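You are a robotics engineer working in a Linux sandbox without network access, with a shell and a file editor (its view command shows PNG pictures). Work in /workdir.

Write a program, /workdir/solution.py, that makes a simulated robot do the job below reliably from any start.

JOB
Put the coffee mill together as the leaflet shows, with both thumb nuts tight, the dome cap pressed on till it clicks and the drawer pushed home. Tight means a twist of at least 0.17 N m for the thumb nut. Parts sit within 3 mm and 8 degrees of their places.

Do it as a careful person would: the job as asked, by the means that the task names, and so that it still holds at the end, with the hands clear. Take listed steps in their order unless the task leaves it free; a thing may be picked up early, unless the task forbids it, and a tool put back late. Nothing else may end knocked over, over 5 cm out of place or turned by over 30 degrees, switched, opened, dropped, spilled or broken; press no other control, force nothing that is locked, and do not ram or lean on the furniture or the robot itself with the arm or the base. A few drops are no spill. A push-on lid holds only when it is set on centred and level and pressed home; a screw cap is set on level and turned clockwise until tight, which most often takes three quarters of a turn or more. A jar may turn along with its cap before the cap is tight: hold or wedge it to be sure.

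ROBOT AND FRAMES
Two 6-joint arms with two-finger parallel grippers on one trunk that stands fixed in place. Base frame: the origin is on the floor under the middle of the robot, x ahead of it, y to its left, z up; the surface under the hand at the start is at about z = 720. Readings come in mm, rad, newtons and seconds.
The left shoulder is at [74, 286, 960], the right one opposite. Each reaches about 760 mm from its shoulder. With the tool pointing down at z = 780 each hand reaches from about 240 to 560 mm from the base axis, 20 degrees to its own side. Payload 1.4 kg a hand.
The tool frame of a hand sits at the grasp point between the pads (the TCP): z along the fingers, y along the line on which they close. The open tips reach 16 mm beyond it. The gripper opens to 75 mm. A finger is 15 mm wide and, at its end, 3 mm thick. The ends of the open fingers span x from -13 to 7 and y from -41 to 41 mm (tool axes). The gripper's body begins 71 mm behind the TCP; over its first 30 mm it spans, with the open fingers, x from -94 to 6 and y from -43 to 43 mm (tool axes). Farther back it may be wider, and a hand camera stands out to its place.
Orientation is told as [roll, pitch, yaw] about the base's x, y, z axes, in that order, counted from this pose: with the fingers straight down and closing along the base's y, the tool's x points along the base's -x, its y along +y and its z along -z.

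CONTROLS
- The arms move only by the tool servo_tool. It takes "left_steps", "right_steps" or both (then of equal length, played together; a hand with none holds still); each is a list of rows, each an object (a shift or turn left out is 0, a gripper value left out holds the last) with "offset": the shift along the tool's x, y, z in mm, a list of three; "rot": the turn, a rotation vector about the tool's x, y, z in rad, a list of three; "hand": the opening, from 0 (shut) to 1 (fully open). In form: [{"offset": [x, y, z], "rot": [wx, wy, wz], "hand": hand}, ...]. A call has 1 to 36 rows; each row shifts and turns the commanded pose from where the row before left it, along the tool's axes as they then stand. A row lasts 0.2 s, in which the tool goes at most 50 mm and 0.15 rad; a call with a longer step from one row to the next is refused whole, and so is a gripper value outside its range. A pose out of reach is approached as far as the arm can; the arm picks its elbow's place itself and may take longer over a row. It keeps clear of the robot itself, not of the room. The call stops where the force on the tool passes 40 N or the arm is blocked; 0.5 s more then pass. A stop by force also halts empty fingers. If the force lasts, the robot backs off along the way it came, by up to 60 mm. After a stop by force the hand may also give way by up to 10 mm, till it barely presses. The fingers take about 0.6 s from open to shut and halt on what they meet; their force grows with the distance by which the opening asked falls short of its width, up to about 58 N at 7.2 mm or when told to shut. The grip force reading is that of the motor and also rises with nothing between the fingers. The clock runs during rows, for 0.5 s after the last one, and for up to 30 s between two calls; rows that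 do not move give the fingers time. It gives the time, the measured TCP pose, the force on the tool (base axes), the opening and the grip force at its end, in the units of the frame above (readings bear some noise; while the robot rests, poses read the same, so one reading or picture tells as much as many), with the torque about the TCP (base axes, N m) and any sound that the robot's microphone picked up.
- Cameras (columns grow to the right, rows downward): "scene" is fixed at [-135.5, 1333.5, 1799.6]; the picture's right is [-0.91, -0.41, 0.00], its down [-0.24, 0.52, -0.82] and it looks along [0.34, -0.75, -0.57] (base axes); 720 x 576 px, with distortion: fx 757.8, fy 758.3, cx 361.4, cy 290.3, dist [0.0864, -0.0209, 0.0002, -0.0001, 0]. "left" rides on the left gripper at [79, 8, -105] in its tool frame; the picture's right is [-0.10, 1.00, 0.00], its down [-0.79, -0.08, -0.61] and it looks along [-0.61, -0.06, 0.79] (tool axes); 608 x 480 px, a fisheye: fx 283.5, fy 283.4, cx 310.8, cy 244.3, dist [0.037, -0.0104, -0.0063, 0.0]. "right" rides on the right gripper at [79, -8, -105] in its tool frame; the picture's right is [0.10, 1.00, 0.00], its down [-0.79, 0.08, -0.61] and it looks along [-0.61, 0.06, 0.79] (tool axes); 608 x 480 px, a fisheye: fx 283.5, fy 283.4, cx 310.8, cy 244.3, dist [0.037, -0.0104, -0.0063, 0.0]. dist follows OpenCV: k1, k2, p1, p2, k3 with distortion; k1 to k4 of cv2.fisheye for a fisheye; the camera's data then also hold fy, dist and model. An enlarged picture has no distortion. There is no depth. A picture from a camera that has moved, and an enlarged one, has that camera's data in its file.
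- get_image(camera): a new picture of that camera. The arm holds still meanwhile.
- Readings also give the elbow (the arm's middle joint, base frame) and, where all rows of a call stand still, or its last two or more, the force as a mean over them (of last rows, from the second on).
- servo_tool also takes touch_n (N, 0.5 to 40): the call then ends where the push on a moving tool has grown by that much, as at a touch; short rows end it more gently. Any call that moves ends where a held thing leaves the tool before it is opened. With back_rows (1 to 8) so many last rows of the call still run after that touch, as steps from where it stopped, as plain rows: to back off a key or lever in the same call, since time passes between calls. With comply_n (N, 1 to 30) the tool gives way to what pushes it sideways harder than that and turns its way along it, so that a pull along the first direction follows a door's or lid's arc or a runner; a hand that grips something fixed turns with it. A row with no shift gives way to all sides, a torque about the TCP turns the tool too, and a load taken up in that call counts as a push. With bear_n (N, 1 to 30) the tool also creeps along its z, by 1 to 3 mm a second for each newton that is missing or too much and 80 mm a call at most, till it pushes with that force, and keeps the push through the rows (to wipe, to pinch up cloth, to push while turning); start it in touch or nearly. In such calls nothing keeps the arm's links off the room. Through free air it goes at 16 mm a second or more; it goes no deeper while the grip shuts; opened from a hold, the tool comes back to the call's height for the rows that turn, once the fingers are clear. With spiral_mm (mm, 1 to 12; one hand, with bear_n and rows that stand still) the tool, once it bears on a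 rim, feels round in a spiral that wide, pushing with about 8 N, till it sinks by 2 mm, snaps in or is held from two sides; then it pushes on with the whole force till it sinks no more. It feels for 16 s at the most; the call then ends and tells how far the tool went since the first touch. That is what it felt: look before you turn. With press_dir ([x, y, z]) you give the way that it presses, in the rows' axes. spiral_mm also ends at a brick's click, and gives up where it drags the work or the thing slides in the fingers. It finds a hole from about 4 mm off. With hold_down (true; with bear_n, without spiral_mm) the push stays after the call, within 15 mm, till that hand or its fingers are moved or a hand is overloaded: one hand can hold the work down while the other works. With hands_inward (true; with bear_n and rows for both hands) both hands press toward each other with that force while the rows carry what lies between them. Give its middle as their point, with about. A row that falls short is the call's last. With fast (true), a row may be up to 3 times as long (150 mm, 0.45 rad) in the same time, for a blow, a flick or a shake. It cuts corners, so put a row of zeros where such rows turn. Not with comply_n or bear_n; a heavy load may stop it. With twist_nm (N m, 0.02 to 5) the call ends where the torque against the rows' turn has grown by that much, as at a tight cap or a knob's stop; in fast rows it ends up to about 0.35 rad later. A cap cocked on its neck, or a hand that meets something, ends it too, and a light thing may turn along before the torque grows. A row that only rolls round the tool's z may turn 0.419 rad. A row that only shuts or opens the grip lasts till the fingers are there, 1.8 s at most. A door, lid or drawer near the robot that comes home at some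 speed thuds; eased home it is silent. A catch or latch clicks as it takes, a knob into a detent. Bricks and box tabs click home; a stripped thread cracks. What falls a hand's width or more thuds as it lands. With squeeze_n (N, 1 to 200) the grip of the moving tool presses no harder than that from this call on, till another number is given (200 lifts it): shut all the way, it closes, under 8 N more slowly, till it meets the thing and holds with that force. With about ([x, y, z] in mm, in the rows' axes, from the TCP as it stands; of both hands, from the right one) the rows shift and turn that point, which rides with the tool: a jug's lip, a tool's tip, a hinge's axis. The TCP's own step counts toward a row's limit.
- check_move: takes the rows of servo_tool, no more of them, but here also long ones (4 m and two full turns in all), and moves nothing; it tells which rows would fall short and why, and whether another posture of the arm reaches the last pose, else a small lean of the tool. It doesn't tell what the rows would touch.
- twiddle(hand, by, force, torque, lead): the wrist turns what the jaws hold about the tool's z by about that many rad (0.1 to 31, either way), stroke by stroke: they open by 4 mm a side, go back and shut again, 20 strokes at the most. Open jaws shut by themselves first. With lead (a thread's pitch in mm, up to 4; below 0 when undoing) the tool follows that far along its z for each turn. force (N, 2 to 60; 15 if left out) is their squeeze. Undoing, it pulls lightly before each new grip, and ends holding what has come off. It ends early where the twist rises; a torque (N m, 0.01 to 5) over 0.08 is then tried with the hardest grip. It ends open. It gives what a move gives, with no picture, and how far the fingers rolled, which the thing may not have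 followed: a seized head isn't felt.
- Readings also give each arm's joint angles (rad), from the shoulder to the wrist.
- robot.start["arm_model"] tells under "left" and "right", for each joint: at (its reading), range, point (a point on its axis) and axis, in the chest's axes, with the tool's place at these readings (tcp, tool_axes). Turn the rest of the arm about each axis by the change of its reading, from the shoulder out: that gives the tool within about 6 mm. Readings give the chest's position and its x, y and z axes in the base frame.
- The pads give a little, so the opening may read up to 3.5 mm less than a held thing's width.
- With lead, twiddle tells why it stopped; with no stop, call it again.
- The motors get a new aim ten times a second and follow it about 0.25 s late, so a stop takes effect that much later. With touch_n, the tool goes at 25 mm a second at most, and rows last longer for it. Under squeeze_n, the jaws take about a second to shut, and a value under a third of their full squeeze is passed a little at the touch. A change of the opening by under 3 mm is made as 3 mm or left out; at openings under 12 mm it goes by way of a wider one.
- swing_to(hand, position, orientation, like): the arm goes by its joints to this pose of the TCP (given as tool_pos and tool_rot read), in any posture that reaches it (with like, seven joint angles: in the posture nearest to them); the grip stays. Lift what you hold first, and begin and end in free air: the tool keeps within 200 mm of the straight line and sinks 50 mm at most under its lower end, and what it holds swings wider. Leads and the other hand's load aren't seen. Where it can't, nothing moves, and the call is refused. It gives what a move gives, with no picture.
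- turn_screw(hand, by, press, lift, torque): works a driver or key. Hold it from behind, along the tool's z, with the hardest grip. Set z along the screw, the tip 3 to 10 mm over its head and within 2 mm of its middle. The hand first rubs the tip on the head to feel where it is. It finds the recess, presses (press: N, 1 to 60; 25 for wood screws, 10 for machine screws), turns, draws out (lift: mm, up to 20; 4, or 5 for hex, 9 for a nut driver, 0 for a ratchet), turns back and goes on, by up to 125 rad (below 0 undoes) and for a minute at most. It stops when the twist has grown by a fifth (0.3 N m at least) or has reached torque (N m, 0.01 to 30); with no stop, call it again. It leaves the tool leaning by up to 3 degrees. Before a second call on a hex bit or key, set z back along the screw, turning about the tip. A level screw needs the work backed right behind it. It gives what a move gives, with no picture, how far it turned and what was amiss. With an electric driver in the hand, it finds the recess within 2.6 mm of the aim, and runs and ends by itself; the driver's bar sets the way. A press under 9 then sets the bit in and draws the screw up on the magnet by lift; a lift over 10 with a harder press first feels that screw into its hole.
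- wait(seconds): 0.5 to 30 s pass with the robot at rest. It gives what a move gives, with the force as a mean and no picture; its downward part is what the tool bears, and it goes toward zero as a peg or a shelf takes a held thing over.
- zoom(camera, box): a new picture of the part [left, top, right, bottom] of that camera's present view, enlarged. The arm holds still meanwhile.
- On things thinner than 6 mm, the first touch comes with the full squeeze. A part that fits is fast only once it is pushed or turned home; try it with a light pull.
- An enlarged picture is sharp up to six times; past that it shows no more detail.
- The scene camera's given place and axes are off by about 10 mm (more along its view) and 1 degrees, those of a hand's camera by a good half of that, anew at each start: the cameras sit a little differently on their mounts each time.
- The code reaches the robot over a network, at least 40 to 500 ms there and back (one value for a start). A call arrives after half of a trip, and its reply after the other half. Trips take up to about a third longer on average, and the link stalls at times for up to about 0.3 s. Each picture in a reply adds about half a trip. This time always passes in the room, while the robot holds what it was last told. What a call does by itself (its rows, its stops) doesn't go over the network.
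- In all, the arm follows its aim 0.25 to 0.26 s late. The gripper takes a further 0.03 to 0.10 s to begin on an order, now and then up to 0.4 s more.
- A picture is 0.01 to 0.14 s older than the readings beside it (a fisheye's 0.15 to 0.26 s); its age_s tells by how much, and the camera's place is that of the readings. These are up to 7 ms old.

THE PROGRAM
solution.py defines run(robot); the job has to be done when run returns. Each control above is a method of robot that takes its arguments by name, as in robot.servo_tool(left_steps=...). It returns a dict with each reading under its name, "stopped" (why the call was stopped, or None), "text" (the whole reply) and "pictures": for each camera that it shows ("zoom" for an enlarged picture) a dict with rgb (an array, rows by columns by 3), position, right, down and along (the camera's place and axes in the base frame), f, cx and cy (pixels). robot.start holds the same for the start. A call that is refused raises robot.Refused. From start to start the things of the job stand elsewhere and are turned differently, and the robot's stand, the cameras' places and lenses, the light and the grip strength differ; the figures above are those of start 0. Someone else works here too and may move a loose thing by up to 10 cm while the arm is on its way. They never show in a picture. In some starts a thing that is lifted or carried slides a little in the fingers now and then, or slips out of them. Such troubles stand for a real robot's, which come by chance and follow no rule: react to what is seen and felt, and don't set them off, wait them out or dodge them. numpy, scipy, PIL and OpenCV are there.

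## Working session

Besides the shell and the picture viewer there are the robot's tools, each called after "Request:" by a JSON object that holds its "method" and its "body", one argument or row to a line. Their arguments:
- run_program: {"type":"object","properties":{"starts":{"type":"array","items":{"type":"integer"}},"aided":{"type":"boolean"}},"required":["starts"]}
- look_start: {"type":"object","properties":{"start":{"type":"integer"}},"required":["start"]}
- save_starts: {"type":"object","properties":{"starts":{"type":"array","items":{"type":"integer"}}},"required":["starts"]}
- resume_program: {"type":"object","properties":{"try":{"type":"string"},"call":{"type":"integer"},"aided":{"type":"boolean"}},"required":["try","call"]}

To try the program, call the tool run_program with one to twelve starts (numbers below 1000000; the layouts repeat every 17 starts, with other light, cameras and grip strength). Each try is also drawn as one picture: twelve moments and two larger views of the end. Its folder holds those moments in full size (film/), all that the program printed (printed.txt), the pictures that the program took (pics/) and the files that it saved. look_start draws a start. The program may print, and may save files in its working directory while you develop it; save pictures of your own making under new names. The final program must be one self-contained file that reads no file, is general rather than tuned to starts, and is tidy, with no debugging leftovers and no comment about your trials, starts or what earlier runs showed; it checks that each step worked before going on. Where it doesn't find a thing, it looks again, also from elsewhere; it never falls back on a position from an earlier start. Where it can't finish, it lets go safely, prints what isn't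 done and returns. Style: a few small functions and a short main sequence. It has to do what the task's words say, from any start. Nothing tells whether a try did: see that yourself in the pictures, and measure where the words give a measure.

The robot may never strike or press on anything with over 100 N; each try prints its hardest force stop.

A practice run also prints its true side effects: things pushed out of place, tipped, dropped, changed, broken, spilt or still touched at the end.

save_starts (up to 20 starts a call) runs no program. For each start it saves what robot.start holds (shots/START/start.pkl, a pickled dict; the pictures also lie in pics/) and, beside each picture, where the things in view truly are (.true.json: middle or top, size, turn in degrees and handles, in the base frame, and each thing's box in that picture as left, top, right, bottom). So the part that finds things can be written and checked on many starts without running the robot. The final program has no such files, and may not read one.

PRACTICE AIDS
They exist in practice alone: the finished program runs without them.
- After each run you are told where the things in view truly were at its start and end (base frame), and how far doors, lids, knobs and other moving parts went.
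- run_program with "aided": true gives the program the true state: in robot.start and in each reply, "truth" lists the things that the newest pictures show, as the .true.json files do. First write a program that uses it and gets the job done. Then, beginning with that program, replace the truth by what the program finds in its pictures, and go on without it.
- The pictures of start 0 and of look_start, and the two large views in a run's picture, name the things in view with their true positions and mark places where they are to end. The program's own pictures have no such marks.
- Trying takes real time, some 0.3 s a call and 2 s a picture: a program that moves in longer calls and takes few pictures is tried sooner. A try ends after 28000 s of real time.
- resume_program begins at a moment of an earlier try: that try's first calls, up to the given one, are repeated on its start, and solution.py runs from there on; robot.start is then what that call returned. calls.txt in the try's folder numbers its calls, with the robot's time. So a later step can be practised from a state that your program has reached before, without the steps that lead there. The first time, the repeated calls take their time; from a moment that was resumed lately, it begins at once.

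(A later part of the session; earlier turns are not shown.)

```bash
cd /workdir; cat src/f_parts.py src/h_find.py
```

```text
# ---------------------------------------------------------------- the parts

def pad_spots(tilt, height):
    """Places on the pads for the middle of a band of that height: by how low the fingertips come, or fixed."""
    tip = np.interp(tilt, [-.5, 0, .5, .85], [-5, .5, 3.5, 6.5])
    drop = max((6.5 - tip) * np.sin(tilt), (-5.4 - tip) * np.sin(tilt))
    up = np.array([-np.sin(tilt), 0, -np.cos(tilt)])
    return [[tip, 0, 16] + (height / 2 - drop - level) * up for level in (-6, -2, 1.5, 3.5)] + [(-1, 0, 12), (-3, 0, 8)]


def hold(centre, height, width, headings=circle(24), flaw=0., floor=-99):
    """Grasps (tool poses in the part's frame) on an upright band of a part, with their widths and flaws.

    The fingertips stay above floor.
    """
    tilts = np.radians(np.arange(-144, 145, 6))
    spots = np.array([pad_spots(tilt, height) for tilt in tilts])
    G = (tool(centre, np.reshape(headings, (-1, 1, 1)), tilts[:, None]) @ pose(-spots)).reshape(-1, 4, 4)
    x, _, z = np.moveaxis(apply(inv(G), centre + np.outer(np.linspace(-.5, .5, 7) * height, Z)), -1, 0)
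    inside = np.minimum.reduce([6.5 - x, 16 - z, .76 * (x + 5.4) + .65 * (15.2 - z)])
    cover = np.clip(inside / 3 + .2, 0, 1).mean(1)
    good = (cover > .3) & (apply(G, np.array([[6.5, 0, 15.6], [-5.4, 0, 15.6]]))[..., 2].min(1) > floor)
    return G[good], np.full(good.sum(), width), flaw + 5 * (1 - cover[good])


def hold_ends(height):
    """Grasps on the two ends of a small cylinder that lies on its side."""
    G = [pose(height / 2 * Z) @ spin(Z, circle(24)) @ spin(X, side) @ tool((0, 0, 0)) @ pose(-np.array(spot))
         for side in (-np.pi / 2, np.pi / 2) for spot in ((0, 0, 12), (-1, 0, 9))]
    return np.concatenate(G), np.full(96, height), np.ones(96)


class Part:
    """A loose part. Its pose is kept in the frame of its carrier: a hand, the mill or (None) the bench.

    holds: the ways to take it; seat: its pose in the mill, which it also fits after each of so many turns;
    rolls: the turns about its x axis in which it may lie; halts: heights over the seat at which it is
    lined up; fall: how far it may drop into the seat; twist: how far it is turned to and fro to find the way in.
    """
    entry, slack = 0, SLACK

    def __init__(self, name, solids, holds, seat, turns, rolls, halts, weight=.4, fall=0, twist=0.):
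        self.name, self.turns, self.halts, self.weight, self.fall, self.twist = name, turns, halts, weight, fall, twist
        self.points = surface(solids, 1.5)
        self.middle = (self.points.min(0) + self.points.max(0)) / 2
        self.radius = length(self.points - self.middle).max()
        self.shape = Shape(solids, np.clip(self.radius / 25, 1, 3))
        self.grasps, self.widths, self.flaws = map(np.concatenate, zip(*holds))
        self.seats, self.rests = seat @ spin(Z, circle(turns)), spin(X, np.radians(rolls))
        self.seat, self.local, self.carrier, self.last_seen = seat, None, None, None
        self.evidence = self.width = 0

    @property
    def pose(self):
        return self.local if self.carrier is None else self.carrier.pose() @ self.local

    @pose.setter
    def pose(self, T):
        self.local = T if self.carrier is None else inv(self.carrier.pose()) @ T

    def hand_to(self, carrier):
        T, self.carrier = self.pose, carrier
        self.pose = T

    def forget(self):
        self.last_seen, self.local, self.carrier, self.evidence = self.centre(), None, None, 0

    def centre(self):
        return apply(self.pose, self.middle)

    def like(self, T, model):
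        """Among the poses that look the same as T, the one nearest to the model."""
        angle = heading(inv(model) @ T)
        step = 2 * np.pi / self.turns
        return T @ spin(Z, -angle if self.turns >= 24 else -step * np.round(angle / step))

    def shun(self, grasp):
        """Makes the grasps like one that has failed less attractive."""
        D = inv(self.grasps[grasp]) @ self.grasps
        self.flaws += 2 * ((length(D[:, :3, 3]) < 12) & (np.trace(D[:, :3, :3], 0, 1, 2) > 2.75))

    def readings(self):
        """The poses that the part may be taken to have."""
        flipped = self.pose @ pose(self.middle) @ spin(X, np.pi) @ pose(-self.middle)
        reversible = self.name in ('bush', 'collar')
        return [T for T in (self.pose, flipped) if lean(T) < 2.1] if reversible else [self.pose]

    def shut_out(self, place):
        """An infinite cost for the grasps whose open hand cannot come straight down over the part at that place."""
        R = pose(R=place[:3, :3])
        alone, cost = Terrain(np.full(CELLS, -1e3), apply(R, self.points)), np.full(len(self.grasps), np.inf)
        for width in np.unique(self.widths):
            i = np.flatnonzero((self.widths == width) & (lean(R @ self.grasps) > 1.7))
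            cost[i[np.isfinite(alone.crowding(R @ self.grasps[i], hand_points(width + self.slack)[0], 0))]] = 0
        return cost

    def way_in(self, shop):
        """The part's poses at the start and at the end of its way into each of its seats."""
        seats = self.goal(shop, 0) @ inv(self.seat) @ self.seats
        return lifted(seats, self.halts[0]), lifted(seats, self.fall + self.entry / 2)

    def way_out(self):
        """The shift, in the axes of the case, that takes the part clear of its seat."""
        return (self.halts[0] + 12) * Z

    def goal(self, shop, height):
        """The pose that the part should have at that height over its seat."""
        return shop.mill.pose() @ lifted(self.seat, height)

    def miss(self, shop):
        """The shift and turn from the seat to where the part is, in the axes of the case."""
        to_case = inv(shop.mill.pose())
        goal = to_case @ self.goal(shop, 0)
        return diff(self.like(to_case @ self.pose, goal), goal) * [1, 1, 1, 1, 1, self.turns < 12]

    def is_in(self, shop):
        miss = self.miss(shop)
        return length(miss[:2]) < 4.5 and -5 < miss[2] < max(6, self.entry + 3) and length(miss[3:]) < .13

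    def put_in(self, shop, arm):
        lower_in(shop, arm)

    def finish(self, shop):
        pass


class Drawer(Part):
    def way_in(self, shop):
        return (shop.mill.pose() @ pose(shift) @ self.seats for shift in ([-116, 0, 30], [-74, 0, 0]))

    def way_out(self):
        return -60 * X

    def is_in(self, shop):
        miss = self.miss(shop)
        return -80 < miss[0] < 5 and abs(miss[1]) < 8 and abs(miss[2]) < 9 and length(miss[3:]) < .2

    def put_in(self, shop, arm):
        slide_in(shop, arm)

    def finish(self, shop):
        push_home(shop, self)


class Hopper(Part):
    def goal(self, shop, height):
        return shop.mill.pose() @ pose(shop.spindle_offset() * (height > 40)) @ lifted(self.seat, height)


class Nut(Part):
    entry = 7.5

    def finish(self, shop):
        tighten(shop, self)


class OnSpindle(Part):
    def goal(self, shop, height):
        return shop.mill.pose() @ pose(shop.spindle_offset()) @ lifted(self.seat, height)


class Crank(OnSpindle):
    def goal(self, shop, height):
        spindle = shop.part('spindle')
        return super().goal(shop, height) @ spin(Z, heading(spindle.like(spindle.local, np.eye(4))))

    def is_in(self, shop):
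        miss = self.miss(shop)
        return length(miss[:2]) < 4.5 and abs(miss[2]) < 6 and lean(self.pose) < .2

    def finish(self, shop):
        aim_crank(shop, self)


class Cap(OnSpindle):
    entry, clicked = 4, False

    def is_in(self, shop):
        return self.clicked

    def put_in(self, shop, arm):
        clicks = arm.clicks
        lower_in(shop, arm)
        press_on(shop, arm, clicks)
        self.clicked = arm.clicks > clicks


def make_parts():
    """The parts in the order of the leaflet."""
    drawer = [frame([(0, 0, .4), (46.1, 42.2, .4), (46.1, 42.2, 37.2), (42.5, 38.6, 37.2), (42.5, 38.6, 4.3), (0, 0, 4.3)], (46.1, 0, 0)),
              box(-7, 0, -48, 48, 0, 43.4),
              lathe([(3.9, 0), (3.9, 7), (8.8, 9), (8.8, 16.3), (7.2, 19.3), (0, 19.3)], pose([-7, 0, 23.8]) @ FRONT, 20)]
    burr = [frame([(11, 11, 0), (22, 22, 0), (22, 22, 17.6), (21.9, 21.9, 17.6), (11, 11, 17.6)]),
            lathe([(21.5, 17.6), (21.1, 17.6), (21.1, 28.1), (16.5, 28.1), (16.5, 17.6)])]
    spindle = [lathe([(0, 0), (14.6, 0), (14.6, 6.8), (6.8, 24.1), (4.9, 24.1), (4.9, 62.1), (0, 62.1)]),
               box(-3.3, 3.3, -3.3, 3.3, 62.1, 81.8), lathe([(2.9, 81.8), (2.9, 87.5), (2.4, 89), (1.5, 90), (0, 90)], sides=20)]
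    hopper = [box(-65, 65, -65, 65, 0, 2.25), box(-6.4, 6.4, -36, 36, 34, 38.4), tube(6.2, 10.8, 34, 52.5),
              lathe([(27, 2.25), (31, 11), (36.8, 22.7), (40.1, 39.7), (36.4, 39.7), (33.8, 22.7), (25, 2.25)]),
              *[lathe([(4.1, 2.3), (4, 2.3), (4, 0)], pose(s), 20) for s in STUDS]]
    nut = [lathe([(3.05, 0), (7, 0), (7, 4), (12.2, 4), (12.35, 5.5), (12.35, 12.5), (12.2, 14), (3.05, 14), (3.05, 0)])]
    lobes = 16 - .74 * np.cos(12 * circle(72))
    collar = [lathe([(4.7, 0), (lobes, 0), (lobes, 9.1), (4.7, 9.1), (4.7, 0)], sides=72)]
    knob = [(5.1, 3.7), (5.6, 10), (8.8, 14), (11.4, 17.6), (12, 22), (11.8, 26), (10.4, 29.1), (7.6, 31), (4, 31.8), (0, 32)]
    crank = [frame([(3.9, 3.9, 0), (8.9, 8.9, 0), (8.9, 8.9, 10.9), (3.9, 3.9, 10.9), (3.9, 3.9, 0)]),
             box(8.9, 79.7, -5.8, 5.8, .1, 3.8), lathe(knob, pose(73 * X), 24)]
    cap = [lathe([(3, 8), (3, 0), (8, 0), *((8 * np.cos(a), 11.5 + 6 * np.sin(a)) for a in circle(24)[:7])])]
    two, four = circle(2), circle(4)
    return [
        Drawer('drawer', drawer, [*(hold((22, y, 29), 14, 3.6, two) for y in (-40.4, 40.4)), hold((-3.5, 0, 37), 12, 7, two + np.pi / 2)],
               pose([-52.4, 0, -66.8]), 1, [0, 90, -90, 180], [30], weight=1),
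        Part('bush', [tube(3.6, 8, 0, 10)], [hold((0, 0, 5), 10, 16), hold_ends(10)], pose(-17.4 * Z), 24, [0, 90], [24], weight=0, fall=7),
        Part('burr', burr, [hold((0, 0, 23), 10, 42, floor=19), hold((0, 0, 12), 11, 44, four, 1)],
             pose(-17.4 * Z), 4, [0, 90, 180], [24], weight=2, fall=2, twist=.03),
        Part('spindle', spindle, [hold((0, 0, 48), 16, 9.8), hold((0, 0, 72), 16, 7, four, .5)], pose(-7.4 * Z), 4, [0, 98], [23], weight=.8),
        Hopper('hopper', hopper, [hold((0, 0, 46), 13, 22, floor=40)], pose(1.2 * Z), 2, [0], [90, 54, 22], weight=3.5, twist=.015),
        *[Nut('nut', nut, [hold((0, 0, 9), 10, 25), hold_ends(14)], pose(stud + 4 * Z), 24, [0, 90, 180], [18]) for stud in STUDS],
        OnSpindle('collar', collar, [hold((0, 0, 4.5), 9, 33), hold_ends(9)], pose(55 * Z), 12, [0, 90], [34]),
        Crank('crank', crank, [hold((0, 0, 6), 10, 18, two), hold((0, 0, 8), 6, 18, two + np.pi / 2, 1, floor=4.5), hold((73, 0, 22), 9, 24, flaw=4)],
              pose(64 * Z) @ spin(Z, -np.pi / 2), 1, [0, 80, -80], [25], weight=.7, twist=.12),
        Cap('cap', cap, [hold((0, 0, 6.5), 9, 16), hold_ends(17)], pose(75 * Z), 24, [0, 90, 180], [14], weight=0)]


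# ---------------------------------------------------------------- finding the parts

SHARP, FOUND, SMALL = .24, .68, 20
AREA = (-350, 112, -520, 540)
LOOKOUTS = np.array([(-190, -230), (-20, -170), (-70, 230), (-170, 10), (-30, -320), (-80, 400)])
BOARD_SHAPE = Shape([box(*BOARD_EDGES, TABLE, BOARD)], 2)
HAND_SKIN = surface([*fingers(0), box(-101, 11, -60, 60, -110, -66)], 2.5)


def silhouette(view, points, grow):
    mask, u = np.zeros(view.size[::-1], np.uint8), view.project(points)
    mask[tuple(u[view.holds(u, 0)].astype(int).T[::-1])] = 1
    return cv2.dilate(mask, disc(grow)) > 0


def from_above(view, mask):
    """A mask of the picture, laid on the cells of the bench."""
    places = cell_places()
    u = view.project(np.dstack([places, ground(places) + 5])).astype(np.float32)
    return cv2.remap(mask.astype(np.uint8), u, None, cv2.INTER_NEAREST)


def sharp_edges(shop, arm, view):
    """The pixels on sharp edges other than those of hand, board and case. Blue and green heaps become obstacles."""
    hand = silhouette(view, apply(arm.pose(), HAND_SKIN), 12)
    board, _ = refine([(view, BOARD_SHAPE, shop.covers(arm))], np.eye(4), NEAR / 2 + [2, 2, 0, 0, 0, 0])
    bench = silhouette(view, apply(board, BOARD_SHAPE.points), 3) | silhouette(view, apply(shop.mill.pose(), CASE_POINTS), 6)
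    rim = length(np.moveaxis(np.indices(hand.shape), 0, -1) - view.centre[::-1]) > view.focus
    heap = cv2.morphologyEx((view.tones[..., 1:].max(2) - view.tones[..., 0] > .6).astype(np.uint8), cv2.MORPH_OPEN, disc(4))
    mound = np.minimum(60, CELL * cv2.distanceTransform(from_above(view, heap & ~hand), cv2.DIST_L2, 3))
    shop.heights = np.maximum(shop.heights, ground(cell_places()) + mound)
    slope = length(np.dstack([cv2.Sobel(view.tones, cv2.CV_32F, k, 1 - k) / 4 for k in (0, 1)]))
    return (slope > SHARP) & ~(hand | bench | rim | (cv2.dilate(heap, disc(9)) > 0))


def blobs(view, mask):
    """The centre and the radius of each patch of the mask that lies on the bench."""
    places = cell_places()
    count, labels = cv2.connectedComponents(cv2.morphologyEx(from_above(view, mask) * within(places, AREA), cv2.MORPH_CLOSE, disc(5)))
    patches = [places[labels == k].astype(np.float32) for k in range(1, count)]
    return [np.hstack(cv2.minEnclosingCircle(patch)) for patch in patches if len(patch) > 8]


def resting_poses(part, rest, spot, eye):
    """The poses of the part, lying flat or leaning on the board's edge, in which its middle is seen in line with spot."""
    sides = np.abs(spot[[0, 0, 1, 1]] - BOARD_EDGES)
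    axis, steepest = [-Y, Y, X, -X][sides.argmin()], min(.55, 13 / part.radius) * (sides.min() < part.radius + 10)
    turns = part.turns if abs(rest[2, 2]) > .9 else 1
    poses = []
    for slope in np.linspace(0, steepest, 1 + int(steepest / .2 + .5)):
        for yaw in np.arange(0, 2 * np.pi / turns, min(.53, 21 / part.radius, .27 if turns == 12 else 1)):
            T = pose(spot) @ spin(axis, slope) @ spin(Z, yaw) @ rest @ pose(-part.middle)
            height = apply(grounded(part, T), part.middle)[2] - spot[2]
            poses.append(grounded(part, pose((eye - spot) * height / (eye - spot)[2]) @ T))
    return poses


def match(view, part, guesses, sigma, covers):
    """How much of the view the part explains round the guesses, by its edges and its colour, and its pose."""
    T, score = fit(view, part.shape, guesses, sigma, covers, 4, 1200 * len(guesses) + 3000)
    i, P, _, _ = view.contour(part.shape, T, covers)
    if part.radius < SMALL and len(i):
        u = view.project(.75 * P + .25 * apply(T, part.middle)).astype(int)
        warmth = np.median(view.tones[u[:, 1], u[:, 0]] @ [1, 0, -1]) - 1.1
        score -= .08 + .25 * np.clip(.2 + (warmth if part.name == 'collar' else -warmth), 0, 1)
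    score -= .02 * (1 - T[2, 2]) ** 2
    log(f'|{part.name} {lean(T) * 57.3:.0f} {score:.2f}', end='')  # DEV
    return (score > FOUND) * (score - .5) * np.sqrt(part.shape.weights[i].sum() * part.shape.step), T


def recognise(shop, arm, view, spot, radius, parts):
    """For each kind among the parts, and each way it may lie, how well it explains a patch: (evidence, part, pose)."""
    results = []
    for part in {p.name: p for p in parts}.values():
        spread = 3 + .25 * radius + .4 * max(0, part.radius - radius)
        covers = [cover for cover in shop.covers(arm, part) if length(cover[1][:3, 3] - spot) > 12 or radius > 0]
        for rest in part.rests:
            evidence, T = match(view, part, resting_poses(part, rest, spot, view.place[:3, 3]), (spread, spread, 2.5, .1, .1, .13), covers)
            results.append((evidence, part, T))
    return sorted(results, key=lambda result: -result[0])


def overlook(shop, centre, swivel, height, tilt):
    """Brings the nearer hand to where its camera overlooks the bench round centre."""
    arm = min(shop.arms, key=lambda a: length(centre - a.errors[6:8]))
    centre = np.maximum(centre, [arm.errors[6] + 275, -np.inf])
    yaw = np.arctan2(*(centre - arm.errors[6:8])[::-1]) + swivel
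    shop.travel(arm, drawn_in(arm, tool([*centre, height], yaw, tilt) @ pose(50 * X)), 0)
    return arm


def scan(shop, centre, swivel):
    """Looks down on the bench round centre and identifies the things that are new there, the largest first."""
    arm = overlook(shop, centre, swivel, 130, .1)
    view, tried = arm.look(), []
    sharp = sharp_edges(shop, arm, view)
    note_scan(shop, arm, view, sharp)  # DEV
    for _ in range(15):
        for part in shop.known():
            sharp &= ~silhouette(view, apply(part.pose, part.points), 6)
        new = [blob for blob in blobs(view, sharp) if length(blob[:2] - centre) < 240 and all(length(blob - old) > 6 for old in tried)]
        if not new:
            return
        *place, radius = max(new, key=lambda blob: blob[2])
        tried.append([*place, radius])
        spot = np.r_[place, ground(np.array(place)) + 5]
        parts = sorted((p for p in shop.parts if p.carrier is None and p.radius < 2 * radius + 40), key=lambda p: -p.evidence)
        close = arm.look(spot, radius + 40)
        better = [result for result in recognise(shop, arm, close, spot, radius, parts) if result[0] > result[1].evidence]
        note_found(shop, arm, close, spot, radius, better[0] if better else (0, None, None))  # DEV
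        if better:
            evidence, part, T = better[0]
            part.evidence, part.pose = evidence, T


def search_mill(shop, part, swivel):
    """Looks where the case stands, and for the part in its seat or on top of the mill."""
    arm = overlook(shop, shop.mill.pose()[:2, 3], swivel, 150, .3)
    arm.grip(OPEN)
    shop.see_mill(arm, wide=True)
    if part.local is None:
        view, covers, top = arm.look(shop.mill.pose()[:3, 3], 110), shop.covers(arm), shop.terrain().heights
        seated = pose(np.outer(np.linspace(0, 1.2, 8), shop.mill.pose()[:3, :3] @ part.way_out())) @ part.goal(shop, 0)
        spots = apply(shop.mill.pose(), np.array([(x, y, 0) for x in range(-50, 51, 25) for y in range(-50, 51, 25)]))
        lying = [pose(spot) @ spin(Z, RNG.uniform(0, 7)) @ rest @ pose(-part.middle) for spot in spots for rest in [*part.rests, *part.rests[1:]]]
        lying = [lifted(T, np.percentile(top[cells(apply(T, part.points))] - apply(T, part.points)[:, 2], 80)) for T in lying]
        evidence, T = max(match(view, part, seated, ABOUT, covers), match(view, part, lying, (12, 12, 5, .2, .2, .4), covers), key=lambda r: r[0])
        if evidence > 0:
            part.evidence, part.pose = evidence, T


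def find(shop, part):
    """Looks for the part where it was last seen and then all over the bench, from new places each time round."""
    for spread in (0, 1, 1, 1):
        near = [] if part.last_seen is None else [part.last_seen[:2]]
        if near and length(near[0] - shop.mill.pose()[:2, 3]) < 130 or spread:
            search_mill(shop, part, spread * RNG.uniform(-.6, .6))
        for centre in [*near, *sorted(LOOKOUTS, key=lambda c: length(c - near[0]) if near else 0)]:
            if part.local is not None:
                return
            scan(shop, centre + spread * RNG.uniform(-50, 50, 2), spread * RNG.uniform(-.7, .7))
    if part.local is None:
        raise Lost(f'the {part.name} is nowhere to be seen')


def see_to_pick(shop, arm, part):
    """Looks closely at a part before it is taken. Small parts are alike from afar, so it may prove to be another."""
    view, spot = arm.look(part.centre(), part.radius + 15), part.centre()
    if part.radius < SMALL and spot[2] < BOARD + 20:
        rivals = sorted((p for p in shop.parts if p.carrier is None and p.radius < SMALL), key=lambda p: p is part or -p.evidence)
        evidence, other, T = recognise(shop, arm, view, spot, 0, rivals)[0]
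        log()  # DEV
        if evidence > 0 and (other is not part or abs(lean(T) - lean(part.pose)) > .6):
            part.forget()
            other.evidence, other.pose = np.inf, T
            raise Trouble(f'what was taken for the {part.name} is a {other.name}, or lies otherwise')
    if not shop.see(arm, part, [ABOUT], view):
        raise Moved(part)
```

```bash
cd /workdir; awk '/CHECKPOINT 4hopper/{f=1} f' runs/033_start27/log.txt | grep -v '^|' | cut -c1-190 | grep -v -E 'mill [01]\.|light|firm|  sink' | head -150
```

```text
CHECKPOINT 4hopper 340 pics 98 t 491.5 cpu 78.09
PLAN nut right cost 1.32 G [-1.2 -4.6 19.1] tilt 29.99 w 25 place None
 d85 nut 0.85 at [ -24.  -194.1  -75.7] lean 0 yaw 6 moved [-0.9 -2.1  0.3 -0.   0.2  3.3]
 d86 nut 0.88 at [ -24.3 -194.5  -75.7] lean 0 yaw 4 moved [-0.3 -0.4 -0.1 -0.  -0.1  1.6]
   off [ 0.8  0.1  0.  -0.2 -0.1 -0.1]
   gap 23.6
 d87 nut 0.81 at [ -27.2 -194.3  -52.7] lean 1 yaw 2 moved [ 1.   0.9  0.8  0.6 -0.3 -0. ]
CHECKPOINT nut_held 351 pics 101 t 510.9 cpu 81.76
   #354 right servo_tool F[-0.5  0.8  0.5] M[0.01, 0.02, 0.01] gap 0.0 :: heard: thud | stopped in row 12 (right hand): the held thing left the tool; the commanded pose is now the measured o
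PRINT Trying again: the hand was stopped on its way.
 d90 scan right [ -69.8 -176.6  123. ] t 530.0 cpu 83.81
 d91 scan right [-208.2  -24.   123.5] t 533.8 cpu 84.09
 d92 spot [-185. -146.] r 7 -> nut ERR 2 lean 1 true 0 cpu 86.62
PLAN nut right cost 2.73 G [-3.4  3.4 19.1] tilt 29.99 w 25 place None
 d93 nut 0.83 at [-188.2 -164.5  -83.3] lean 0 yaw -3 moved [-4.3 -1.6  1.8 -0.3 -0.1  0.7]
 d94 nut 0.85 at [-188.6 -164.   -83.6] lean 1 yaw -3 moved [-0.4  0.4 -0.4 -0.2  0.1  0.4]
   off [0.5 0.2 1.1 0.6 0.1 0.2]
   gap 22.1
 d95 nut 0.84 at [-189.2 -164.5  -55.9] lean 1 yaw -4 moved [ 0.1  0.9 -0.2  0.3  0.  -0. ]
CHECKPOINT nut_held 378 pics 110 t 551.3 cpu 90.18
 d97 nut 0.87 at [ 54.6 -51.7  36.1] lean 1 yaw 90 moved [ 0.   0.  -0.1  0.   0.  -0.3]
   line up [-0.1 -0.4 -1.3  0.2  0.  -0.2]
 d100 nut 0.88 at [ 53.4 -54.9  10.9] lean 0 yaw 90 moved [-0.  -0.1 -0.  -0.6 -0.1 -0.4]
   entered [-0.7 -0.8  6.9 -0.1  0.1  0. ]
 d102 nut 0.87 at [ 53.3 -54.9  11.3] lean 0 yaw 90 moved [-0.  -0.1  1.1 -0.1 -0.2  0.1]
  miss [-0.8 -0.7  7.3 -0.4 -0.1 -0. ]
CHECKPOINT nut_in 398 pics 117 t 574.9 cpu 92.9
stroke right tilt 23.99 60.0 -20.0
 d104 nut 0.85 at [ 53.9 -55.   14.1] lean 0 yaw 91 moved [1.2 3.5 1.1 0.1 0.2 1. ]
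 d106 nut 0.85 at [ 53.5 -55.2  11.2] lean 0 yaw 91 moved [-0.8 -0.5 -1.5  0.1 -0.   1.1]
   astray [-0.7  0.9 -2.9  0.1  0.   0.1]
 d108 nut 0.84 at [ 52.4 -55.3  10. ] lean 0 yaw 90 moved [ 0.4 -2.7 -1.1 -0.2  0.4  0.6]
 d110 nut 0.84 at [ 54.4 -54.3  12.7] lean 1 yaw 91 moved [ 1.3  0.1  2.3  0.1 -0.7  0.8]
 d112 nut 0.84 at [ 53.6 -55.6  10. ] lean 0 yaw 89 moved [-1.  -0.5 -1.2 -0.1  0.3 -0.6]
 d114 nut 0.84 at [ 55.9 -54.9  11. ] lean 1 yaw 90 moved [ 1.   1.4  2.5  0.1 -0.2 -0.2]
 d116 nut 0.83 at [ 54.3 -55.6   7.1] lean 0 yaw 90 moved [-1.1 -1.6 -2.2 -0.3  0.3 -0.4]
 d118 nut 0.84 at [ 55.  -55.1   5.6] lean 0 yaw 91 moved [-0.1  0.4 -0.5  0.3 -0.1  1. ]
 d120 nut 0.82 at [ 55.3 -55.2   6. ] lean 0 yaw 91 moved [ 0.7  0.3  2.4 -0.2 -0.2  0.4]
 d122 nut 0.84 at [ 54.6 -55.6   5.8] lean 0 yaw 90 moved [-0.7 -0.5 -0.5  0.1  0.1 -0.3]
 d124 nut 0.83 at [ 54.6 -55.    4.7] lean 0 yaw 90 moved [ 0.6  0.9 -1.1  0.   0.2 -0.2]
CHECKPOINT 5nut 533 pics 139 t 875.1 cpu 100.1
PLAN nut right cost 0.84 G [-0.7  2.6 19.2] tilt 17.99 w 25 place None
 d125 nut 0.11 at [-171.4 -163.2  -77.8] lean 1 yaw 1 moved [15.6  3.3  4.8  0.3  1.3 -0.2]
PRINT Trying again: the nut is not where it was.
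 d126 scan right [-233.7 -177.7  122.3] t 893.7 cpu 104.5
 d127 scan right [-234.9 -231.4  125.5] t 896.9 cpu 104.81
 d128 scan right [ -68.5 -178.6  125.1] t 900.6 cpu 105.14
 d129 scan right [-208.3  -21.7  123.9] t 904.5 cpu 105.47
 d130 scan right [ -77.9 -309.9  126. ] t 909.0 cpu 105.78
 d131 spot [ -10. -442.] r 39 -> None  cpu 107.85
 d132 scan left [-117.2  246.3  125.4] t 919.0 cpu 108.23
 d133 scan left [-130.2  394.3  122.6] t 922.6 cpu 108.54
 d136 scan right [-203.5 -224.7  125.6] t 941.7 cpu 110.84
 d137 scan right [ -73.2 -194.5  126.2] t 945.7 cpu 111.15
 d138 spot [  -9. -444.] r 37 -> None  cpu 113.28
 d139 spot [  57. -401.] r 9 -> None  cpu 116.63
 d140 scan right [-168.2  -73.7  122.8] t 957.1 cpu 116.94
 d141 scan right [ -69.6 -261.8  127. ] t 962.7 cpu 117.23
 d142 spot [ -8. -79.] r 58 -> nut ERR 108 lean 3 true 0 cpu 119.1
 d143 spot [ -48. -141.] r 29 -> None  cpu 121.28
 d144 spot [ -17. -452.] r 29 -> None  cpu 123.59
PLAN nut right cost 3.47 G [-3.5  0.  20.5] tilt 11.99 w 25 place None
PRINT Trying again: what was taken for the nut is a collar, or lies otherwise.
 d147 scan right [ -70.3 -177.   122.9] t 993.1 cpu 129.64
 d148 scan right [ -81.1 -310.1  123.1] t 996.8 cpu 129.95
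 d149 spot [ -14. -448.] r 31 -> None  cpu 132.12
 d150 scan right [-207.7  -23.4  122.8] t 1003.6 cpu 132.42
 d151 scan right [-237.5 -232.2  124.6] t 1007.6 cpu 132.72
 d152 spot [-230.7 -283.3] r 21 -> None  cpu 134.82
 d153 scan left [-116.6  246.4  127.2] t 1017.5 cpu 135.2
 d154 scan left [-130.8  394.7  124.3] t 1021.2 cpu 135.51
 d157 scan right [ -31.4 -147.5  123.2] t 1040.3 cpu 137.8
 d158 scan right [ -81.2 -310.3  123.1] t 1043.9 cpu 138.09
 d159 spot [ -51. -143.] r 24 -> None  cpu 140.36
 d160 spot [ -22. -461.] r 21 -> None  cpu 142.41
 d161 spot [-223. -292.] r 15 -> None  cpu 144.38
 d162 spot [  -1. -416.] r 11 -> None  cpu 146.48
 d163 scan right [-173.6   13.1  122.6] t 1058.4 cpu 146.83
 d164 scan right [-231.2 -199.   124.8] t 1063.0 cpu 147.19
 d165 spot [-231.5 -284.8] r 22 -> None  cpu 149.46
 d166 scan left [-91.9 186.2 126.5] t 1073.4 cpu 149.83
 d167 scan left [-116.8  362.5  124.2] t 1077.2 cpu 150.13
 d169 nut 0.84 at [ 56.  -56.6   5.3] lean 0 yaw 36 moved [ 0.7 -3.2  1.4  0.1  0.   1.2]
 d170 nut 0.86 at [ 55.2 -56.7   4.2] lean 1 yaw 36 moved [-0.8 -0.1 -1.1  0.4 -0.3  1.9]
   off [ 1.8 -0.1  3.  -0.1 -0.1  0.2]
 d171 nut 0.87 at [ 55.3 -56.1   4.3] lean 1 yaw 36 moved [ 0.2  0.5  0.1 -0.3  0.   1.2]
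   off [-0.  -0.9 -1.5  0.1  0.3 -0. ]
   gap 22.7
 d172 nut 0.83 at [ 49.6 -60.9   7.3] lean 1 yaw 34 moved [ 0.6  0.3 -0.5  1.2 -2.3 -0.4]
CHECKPOINT nut_held 682 pics 192 t 1110.5 cpu 156.08
   #683 right servo_tool F[-0.8 -1.   0.5] M[-0.05, -0.05, -0.04] gap 0.0 :: stopped in row 8 (right hand): the held thing left the tool; the commanded pose is now the measured one
PRINT Trying again: the hand met something.
 d175 scan right [ -70.6 -176.1  123.3] t 1128.0 cpu 159.91
 d176 scan right [-209.4  -23.   125.1] t 1131.9 cpu 160.33
 d177 scan right [ -78.  -311.2  125.9] t 1136.5 cpu 160.77
 d178 spot [ -18. -458.] r 18 -> None  cpu 163.46
 d179 spot [ -57. -148.] r 14 -> None  cpu 166.08
 d180 scan right [-236.2 -232.1  125.2] t 1146.2 cpu 166.53
 d181 spot [-230.2 -281.8] r 20 -> None  cpu 169.27
 d182 scan left [-118.9  244.9  126.2] t 1157.0 cpu 169.8
 d183 scan left [-130.6  393.5  123.1] t 1160.8 cpu 170.23
 d186 scan right [ -94.6 -150.8  122.4] t 1180.1 cpu 173.21
 d187 spot [-230.  -283.8] r 22 -> None  cpu 175.91
 d188 scan right [-235.    -4.3  122.7] t 1187.3 cpu 176.32
 d189 scan right [-107.4 -269.2  126.2] t 1191.5 cpu 176.7
 d190 spot [  -9. -445.] r 32 -> None  cpu 179.69
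 d191 spot [-226.7 -284.1] r 18 -> None  cpu 182.13
 d192 scan right [-218.3 -174.6  123.9] t 1201.2 cpu 182.52
 d193 spot [-229.8 -282.2] r 21 -> None  cpu 185.25
 d194 scan left [-133.3  239.   125.5] t 1212.1 cpu 185.73
 d195 scan left [-135.5  379.4  124. ] t 1215.8 cpu 186.13
 d198 scan right [-111.2 -201.1  122.8] t 1234.4 cpu 189.3
 d199 spot [-222.  -282.9] r 17 -> None  cpu 192.06
 d200 spot [  67. -399.] r 17 -> None  cpu 196.57
 d201 scan right [-173.1   -0.9  126. ] t 1246.9 cpu 196.93
 d202 spot [  -8. -101.] r 9 -> nut ERR 90 lean 4 true 0 cpu 199.35
NO PLAN nut [  11.8 -113.3  -73.3] 0.0
PLAN crank right cost 6.34 G [-2.7  0.  19.7] tilt 17.99 w 18 place [ -72.9 -251.5  -73.3]
 d203 crank 0.90 at [ -38.6 -130.3  -72.7] lean 1 yaw 21 moved [ 0.1 -1.8  1.  -0.4 -0.  -0.5]
 d204 crank 0.91 at [ -38.3 -130.1  -72.2] lean 1 yaw 21 moved [ 0.3  0.1  0.4 -0.   0.3  0. ]
   off [-0.5 -0.2  0.   0.1 -0.3  0. ]
   gap 17.3
 d205 crank 0.86 at [ -40.  -131.8  -49.4] lean 1 yaw 21 moved [ 0.1  0.   0.2 -0.6 -0.1 -0.1]
   set down [-32.3 -40.3 -45.  -50.6 -54.4 -55.1] [ 1.9 -0.4 -1.5 -0.3 -0.4 -0.3]
 d206 crank 0.90 at [ -22.5 -248.5  -72. ] lean 1 yaw 23 moved [-0.8 -0.1  0.7 -0.5 -0.3  0. ]
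PLAN nut right cost 4.72 G [-0.  -4.8 19.1] tilt 29.99 w 25 place None
 d207 nut 0.12 at [ 39.  -99.7 -73.8] lean 1 yaw 8 moved [-0.7  0.2 -0.1 -1.2  0.1  0.4]
PRINT Trying again: the nut is not where it was.
 d210 scan right [ -70.4 -175.9  122.6] t 1336.7 cpu 294.09
 d211 scan right [ -78.2 -310.3  122.3] t 1340.5 cpu 294.5
 d212 spot [ -15. -450.] r 33 -> None  cpu 297.42
 d213 scan right [-206.4  -22.6  122.7] t 1348.1 cpu 297.86
 d214 scan right [-237.8 -231.2  125. ] t 1352.3 cpu 298.3
 d215 spot [-230.3 -282.1] r 20 -> None  cpu 301.43
 d216 scan left [-118.9  248.   125.9] t 1363.4 cpu 301.92
 d217 scan left [-130.   394.8  123.2] t 1367.2 cpu 302.29
 d220 scan right [ -74.4 -221.8  123.8] t 1387.2 cpu 305.23
 d221 spot [ -12. -446.] r 39 -> None  cpu 307.99
 d222 scan right [ -80.8 -311.   123.7] t 1393.8 cpu 308.39
 d223 spot [-230.2 -283.4] r 20 -> None  cpu 311.01
 d224 spot [ -22. -459.] r 19 -> None  cpu 313.86
 d225 spot [ -12. -426.] r 11 -> None  cpu 316.65
 d226 scan right [-170.1  -77.9  122.4] t 1407.0 cpu 317.06
 d227 scan right [-236.8 -244.9  125.7] t 1411.5 cpu 317.48
 d228 spot [-230.3 -283. ] r 20 -> None  cpu 320.32
 d229 scan left [-110.3  221.4  125.6] t 1422.1 cpu 320.84
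 d230 scan left [-107.9  399.1  123.9] t 1426.9 cpu 321.21
 d232 nut 0.83 at [ 54.7 -56.9   5. ] lean 0 yaw -14 moved [-1.1 -3.3  1.3  0.6 -0.5  2. ]
 d233 nut 0.82 at [ 54.  -56.7   4.7] lean 1 yaw -16 moved [-0.6  0.3 -0.3  0.1 -0.2  0.2]
   off [ 1.2  0.1  0.3  0.  -0.2  0.1]
```

```bash
cd /workdir; cat src/z_dev.py; cat src/e_plan.py
```

```text
# ================================================================ DEV ONLY
import pickle, time, os, builtins
np.set_printoptions(precision=1, suppress=True, linewidth=170)
DEG = np.array([1, 1, 1, 57.3, 57.3, 57.3])
DEV = dict(calls=0, n=0, truth={}, pics=0)
_logf = open('log.txt', 'w')
def log(*a, **k):
    builtins.print(*[round(float(x), 2) if isinstance(x, (float, np.floating)) else x for x in a], **k, file=_logf, flush=True)
_call = Arm.call
def call(self, name, **k):
    r = _call(self, name, **k); DEV['calls'] += 1; DEV['t'] = r.get('t', DEV.get('t')); DEV['pics'] += name in ('get_image', 'zoom')
    if DEV['t'] > 3200: raise RuntimeError('dev cutoff')
    for t in r.get('truth', []):
        if 'yaw' in t: DEV['truth'].setdefault(t['name'], []).append(t)
    if name not in ('get_image', 'zoom') and (r['stopped'] or 'heard' in r['text']):
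        txt = ' | '.join(l for l in r['text'].split('\n') if l and not l.startswith(('left_', 'right_', 'chest', 't:', 'truth', 'stops so')) and 'joints allow' not in l and 'allow a turn' not in l)
        log(f"   #{DEV['calls']} {self.side} {name} F{self.read('wrist_force')} M{np.round(self.read('wrist_torque'),2).tolist()} gap {self.gap()} :: {txt[:200]}")
    return r
Arm.call = call
def draw(view, items, others=()):
    im = np.ascontiguousarray(view.rgb.copy())
    for shape, T in items:
        for u in view.contour(shape, T, others)[2]:
            cv2.circle(im, tuple(np.round(u * 16).astype(int)), 14, (0, 255, 0), -1, cv2.LINE_AA, 4)
    return im
def slim(view):
    return dict(png=cv2.imencode('.png', view.rgb)[1], place=view.place, f=view.focus, cx=view.centre[0], cy=view.centre[1], dist=view.fisheye, model='fisheye' if view.fisheye is not None else None)
def note(view, shape, T, others, tag, score, before, shop=None):
    DEV['n'] += 1; n = DEV['n']
    cv2.imwrite(f"d{n:03d}_{tag}.jpg", draw(view, [(shape, T)], others)[..., ::-1])
    if DEV.get('keep', True) and (tag != 'mill' or score < .65):
        pickle.dump(dict(tag=tag, view=slim(view), T=T, before=before, others=[([g.astype(np.float32) for g in s.solids], P) for s, P in others if length(P[:3, 3] - T[:3, 3]) < 170]), open(f"o{n:03d}_{tag}.pkl", 'wb'))
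    if shop is None: log(f' d{n} {tag} {score:.2f}', diff(T, before) * DEG)
    else:
        C = inv(shop.mill.pose()) @ T
        log(f' d{n} {tag} {score:.2f} at', C[:3, 3], f'lean {lean(T)*57.3:.0f} yaw {heading(C)*57.3:.0f} moved', diff(T, before) * DEG)
def checkpoint(shop, name):
    car = lambda c: None if c is None else 'mill' if c is shop.mill else shop.arms.index(c)
    d = dict(mill={k: v for k, v in shop.mill.__dict__.items() if k != 'shape'}, shop={k: v for k, v in shop.__dict__.items() if k not in ('arms', 'parts', 'mill')},
             arms=[{k: ({a: b for a, b in v.items() if a != 'pictures'} if k == 'reply' else v) for k, v in a.__dict__.items() if k not in ('robot', 'fisheye')} for a in shop.arms],
             parts=[dict(local=p.local, seat=p.seat, evidence=p.evidence, last_seen=p.last_seen, width=p.width, clicked=getattr(p, 'clicked', 0), slack=p.slack, carrier=car(p.carrier)) for p in shop.parts], lens=[slim(a.fisheye) for a in shop.arms])
    pickle.dump((d, DEV['calls']), open(f'cp_{name}.pkl', 'wb')); log('CHECKPOINT', name, DEV['calls'], 'pics', DEV['pics'], 't', DEV.get('t'), 'cpu', time.process_time())
def restore(robot, path):
    d, DEV['calls'] = pickle.load(open(path, 'rb'))
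    class Fake: start = pickle.load(open('/workdir/shots/0/start.pkl', 'rb'))
    shop = Workshop(Fake); shop.__dict__.update(d['shop']); shop.mill.__dict__.update(d['mill'])
    for a, v, l in zip(shop.arms, d['arms'], d['lens']):
        a.__dict__.update(v); a.robot = robot; a.fisheye = View(dict(l, rgb=cv2.imdecode(l['png'], 1)), l['place'])
        if robot: old = a.raw(); a.reply.update(robot.start); log('restore', a.side, diff(a.raw(), old) * DEG)
    for p, v in zip(shop.parts, d['parts']):
        p.__dict__.update(v); c = v['carrier']; p.carrier = None if c is None else shop.mill if c == 'mill' else shop.arms[c]
    return shop
_run, _make, RESUME = run, prepare, None
def print(*a): log('PRINT', *a); builtins.print(*a)
def prepare(shop):
    if RESUME: shop.__dict__.update(restore(shop.arms[0].robot, RESUME).__dict__)
    else: _make(shop)
def run(robot):
    import traceback; t0 = time.time()
    try: (main if 'main' in globals() else _run)(robot)
    except Exception: log(traceback.format_exc()[-900:]); print('CRASH', traceback.format_exc().strip().split('\n')[-1])
    pickle.dump(DEV['truth'], open('truth.pkl', 'wb'))
    log('END wall', time.time() - t0, 'calls', DEV['calls'], 'pics', DEV['pics'], 't', DEV.get('t'), 'cpu', time.process_time())
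def note_scan(shop, arm, view, m):
    DEV['n'] += 1; n = DEV['n']; im = view.rgb.copy(); im[m] = (255, 0, 255)
    for *c, r in blobs(view, m):
        u = view.project(np.c_[np.array(c) + r * np.c_[np.cos(circle(24)), np.sin(circle(24))], np.full(24, -75)]); cv2.polylines(im, [u.astype(np.int32)], True, (0, 255, 0))
    cv2.imwrite(f'd{n:03d}_scan.jpg', im[..., ::-1]); log(f' d{n} scan', arm.side, arm.pose()[:3, 3], 't', DEV.get('t'), 'cpu', time.process_time())
    pickle.dump(dict(view=slim(view), hand=arm.pose()), open(f's{n:03d}_scan.pkl', 'wb'))
def note_found(shop, arm, view, spot, radius, best):
    DEV['n'] += 1; n = DEV['n']; ev, part, T = best; err = ''
    cv2.imwrite(f'd{n:03d}_spot.jpg', draw(view, [(part.shape, T)] if part else [], shop.covers(arm, part))[..., ::-1])
    pickle.dump(dict(view=slim(view), hand=arm.pose(), spot=spot, radius=radius, known=[(k, p.pose) for k, p in enumerate(shop.parts) if p.local is not None and p is not part], found=part and part.name, T=T), open(f's{n:03d}_spot.pkl', 'wb'))
    tr = DEV['truth']
    if part and 'coffee mill case' in tr:
        case = np.array([*tr['coffee mill case'][0]['centre'][:2], 805.]); c = apply(T, part.middle)
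        t = min(((np.array(t['centre']) - case, t['tilt'], nm) for nm, l in tr.items() for t in l[-8:] if nm.split()[-1] == part.name), key=lambda e: length(e[0] - c), default=None)
        if t: err = f'ERR {length(t[0] - c):.0f} lean {lean(T) * 57.3:.0f} true {t[1]:.0f}'
    log(f'\n d{n} spot', spot[:2], f'r {radius:.0f} ->', part and part.name, err, 'cpu', time.process_time())


# ---------------------------------------------------------------- planning

CELL, CORNER, CELLS = 2., np.array([-640., -760.]), (500, 760)
MARGINS, CROWDING = (1.5, 4, 8, 14), np.array([np.inf, 2, 1, .4])
SLACK, LOOSE = 12, 6
FINGER_POINTS = surface(fingers(0), 6)
FINGER_POINTS = np.r_[FINGER_POINTS[FINGER_POINTS[:, 2] > -24], surface(fingers(0), 12)]
PALM_POINTS = surface([box(-101, 11, -48, 48, -100, -67), rod(36, -190, -100, (-43.5, 0, 0))], 16)
CAMERA_POINTS = surface([box(-14, 14, -14, 14, -27, 2)], 14)
CASE_POINTS = surface(CASE, 1.5)


def hand_points(gap, camera=None):
    """Points on the hand and its camera, in the tool frame, each with the height it has to keep clear."""
    points = np.r_[FINGER_POINTS + np.outer(np.where(FINGER_POINTS[:, 1] < 0, -gap / 2, gap / 2), Y), PALM_POINTS]
    if camera is not None:
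        housing = apply(camera, CAMERA_POINTS)
        points = np.r_[points, housing, np.linspace(housing.mean(0), [0, 0, -140], 10)]
    return points, .6 + .06 * np.maximum(0, length(points - 16 * Z) - gap / 2 - 15)


def cells(P):
    return tuple(np.moveaxis(np.clip(((P[..., :2] - CORNER) / CELL + .5).astype(int), 0, np.array(CELLS) - 1), -1, 0))


def disc(radius):
    k = np.arange(-int(radius + .5), int(radius + .5) + 1)
    return (np.hypot(k[:, None], k) <= radius + .3).astype(np.uint8)


def cell_places():
    return np.moveaxis(np.indices(CELLS), 0, -1) * CELL + CORNER


def within(P, edges):
    return (P[..., 0] >= edges[0]) & (P[..., 0] <= edges[1]) & (P[..., 1] >= edges[2]) & (P[..., 1] <= edges[3])


def ground(P):
    """The height of the bare bench under P."""
    return np.where(within(P, BOARD_EDGES), BOARD, TABLE)


def grounded(part, T):
    """T, raised or lowered until the part touches the bare bench."""
    P = apply(T, part.points)
    return lifted(T, (ground(P) - P[:, 2]).max())


class Terrain:
    """The height of everything on the bench, widened by each of the margins."""

    def __init__(self, heights, points):
        self.heights = heights.astype(np.float32)
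        np.maximum.at(self.heights, cells(points), points[:, 2])
        self.widened = np.stack([cv2.dilate(self.heights, disc(m / CELL)) for m in MARGINS], -1)

    def crowding(self, T, points, clear):
        """A cost for each pose by how near the points come to anything: infinite where they hit."""
        costs = [np.zeros(0)]
        for some in np.array_split(T, 1 + len(T) // 500):
            P = apply(some, points)
            near = (self.widened[cells(P)] > (P[..., 2] - clear)[..., None]).any(1)
            costs.append(np.where(near, CROWDING, 0).sum(1))
        return np.concatenate(costs)


def strain(arm, T):
    """A cost for each tool pose by how far it leans and how near the joints are to their limits."""
    room, tilt = arm.room(T), np.pi - lean(T)
    cost = 12 * (np.maximum(0, .4 - room) ** 2).sum(-1) + 3 * np.maximum(0, tilt - .35) ** 2
    return np.where((room.min(-1) > .03) & (tilt < 1.25), cost, np.inf)


def effort(arm, terrain, T, gaps, start):
    """The cost of having the hand at each of the poses T, opened by gaps, when it comes from start."""
    cost, gaps = strain(arm, T) + strain(arm, start), np.broadcast_to(gaps, T.shape[:-2])
    for gap in np.unique(gaps):
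        i = np.isfinite(cost) & (gaps == gap)
        cost[i] += terrain.crowding(T[i], *hand_points(gap, arm.camera()))
    return cost


def route(arm, terrain, T, gap, load):
    """A free way to T in three legs of tool poses: up, across and down. The load is points that ride with the tool."""
    points, clear = hand_points(gap, arm.camera())
    points, clear = np.r_[points, load], np.r_[clear, np.zeros(len(load))]
    start, ways = arm.pose(), []
    for height in range(-60, 221, 20):
        stops = arm.joints(np.array([start, *(drawn_in(arm, lifted(E, max(0, height - E[2, 3]))) for E in (start, T)), T]))
        legs = [arm.forward(np.linspace(a, b, 2 + int(np.abs(b - a) @ [40, 40, 28, 16, 16, 12]))[1:])
                for a, b in zip(stops, stops[1:])]
        cost = np.minimum(terrain.crowding(legs[1], points, clear + 20), 30).sum() + .01 * height
        ways.append((cost, legs))
        if cost < 2.5:
            break
    return min(ways, key=lambda entry: entry[0])[1]


def drawn_in(arm, T):
    """T, moved toward the shoulder as far as it takes to reach it."""
    options = pose(np.outer(np.arange(0, 200, 8), unit((arm.errors[6:9] - T[:3, 3]) * [1, 1, 0]))) @ T
    return options[np.argmax(arm.reaches(options))]


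def paced(way, start):
    """Thins a dense way out to rows that speed up and slow down gently."""
    way = np.r_[[start], way]
    steps = np.array([diff(B, A) for A, B in zip(way, way[1:])])
    total = np.r_[0, np.cumsum(np.maximum(length(steps[:, :3]) / 44, length(steps[:, 3:]) / .135) + 1e-6)]
    count = int(total[-1]) + 4
    speeds = np.minimum(1, np.minimum(np.arange(1, count + 1), np.arange(count, 0, -1)) / 3)
    marks = np.interp(np.cumsum(speeds) / speeds.sum() * total[-1], total, np.arange(len(way)))
    return [nudge(way[k], steps[k] * (mark - k)) for mark, k in zip(marks, np.minimum(marks.astype(int), len(steps) - 1))]
```

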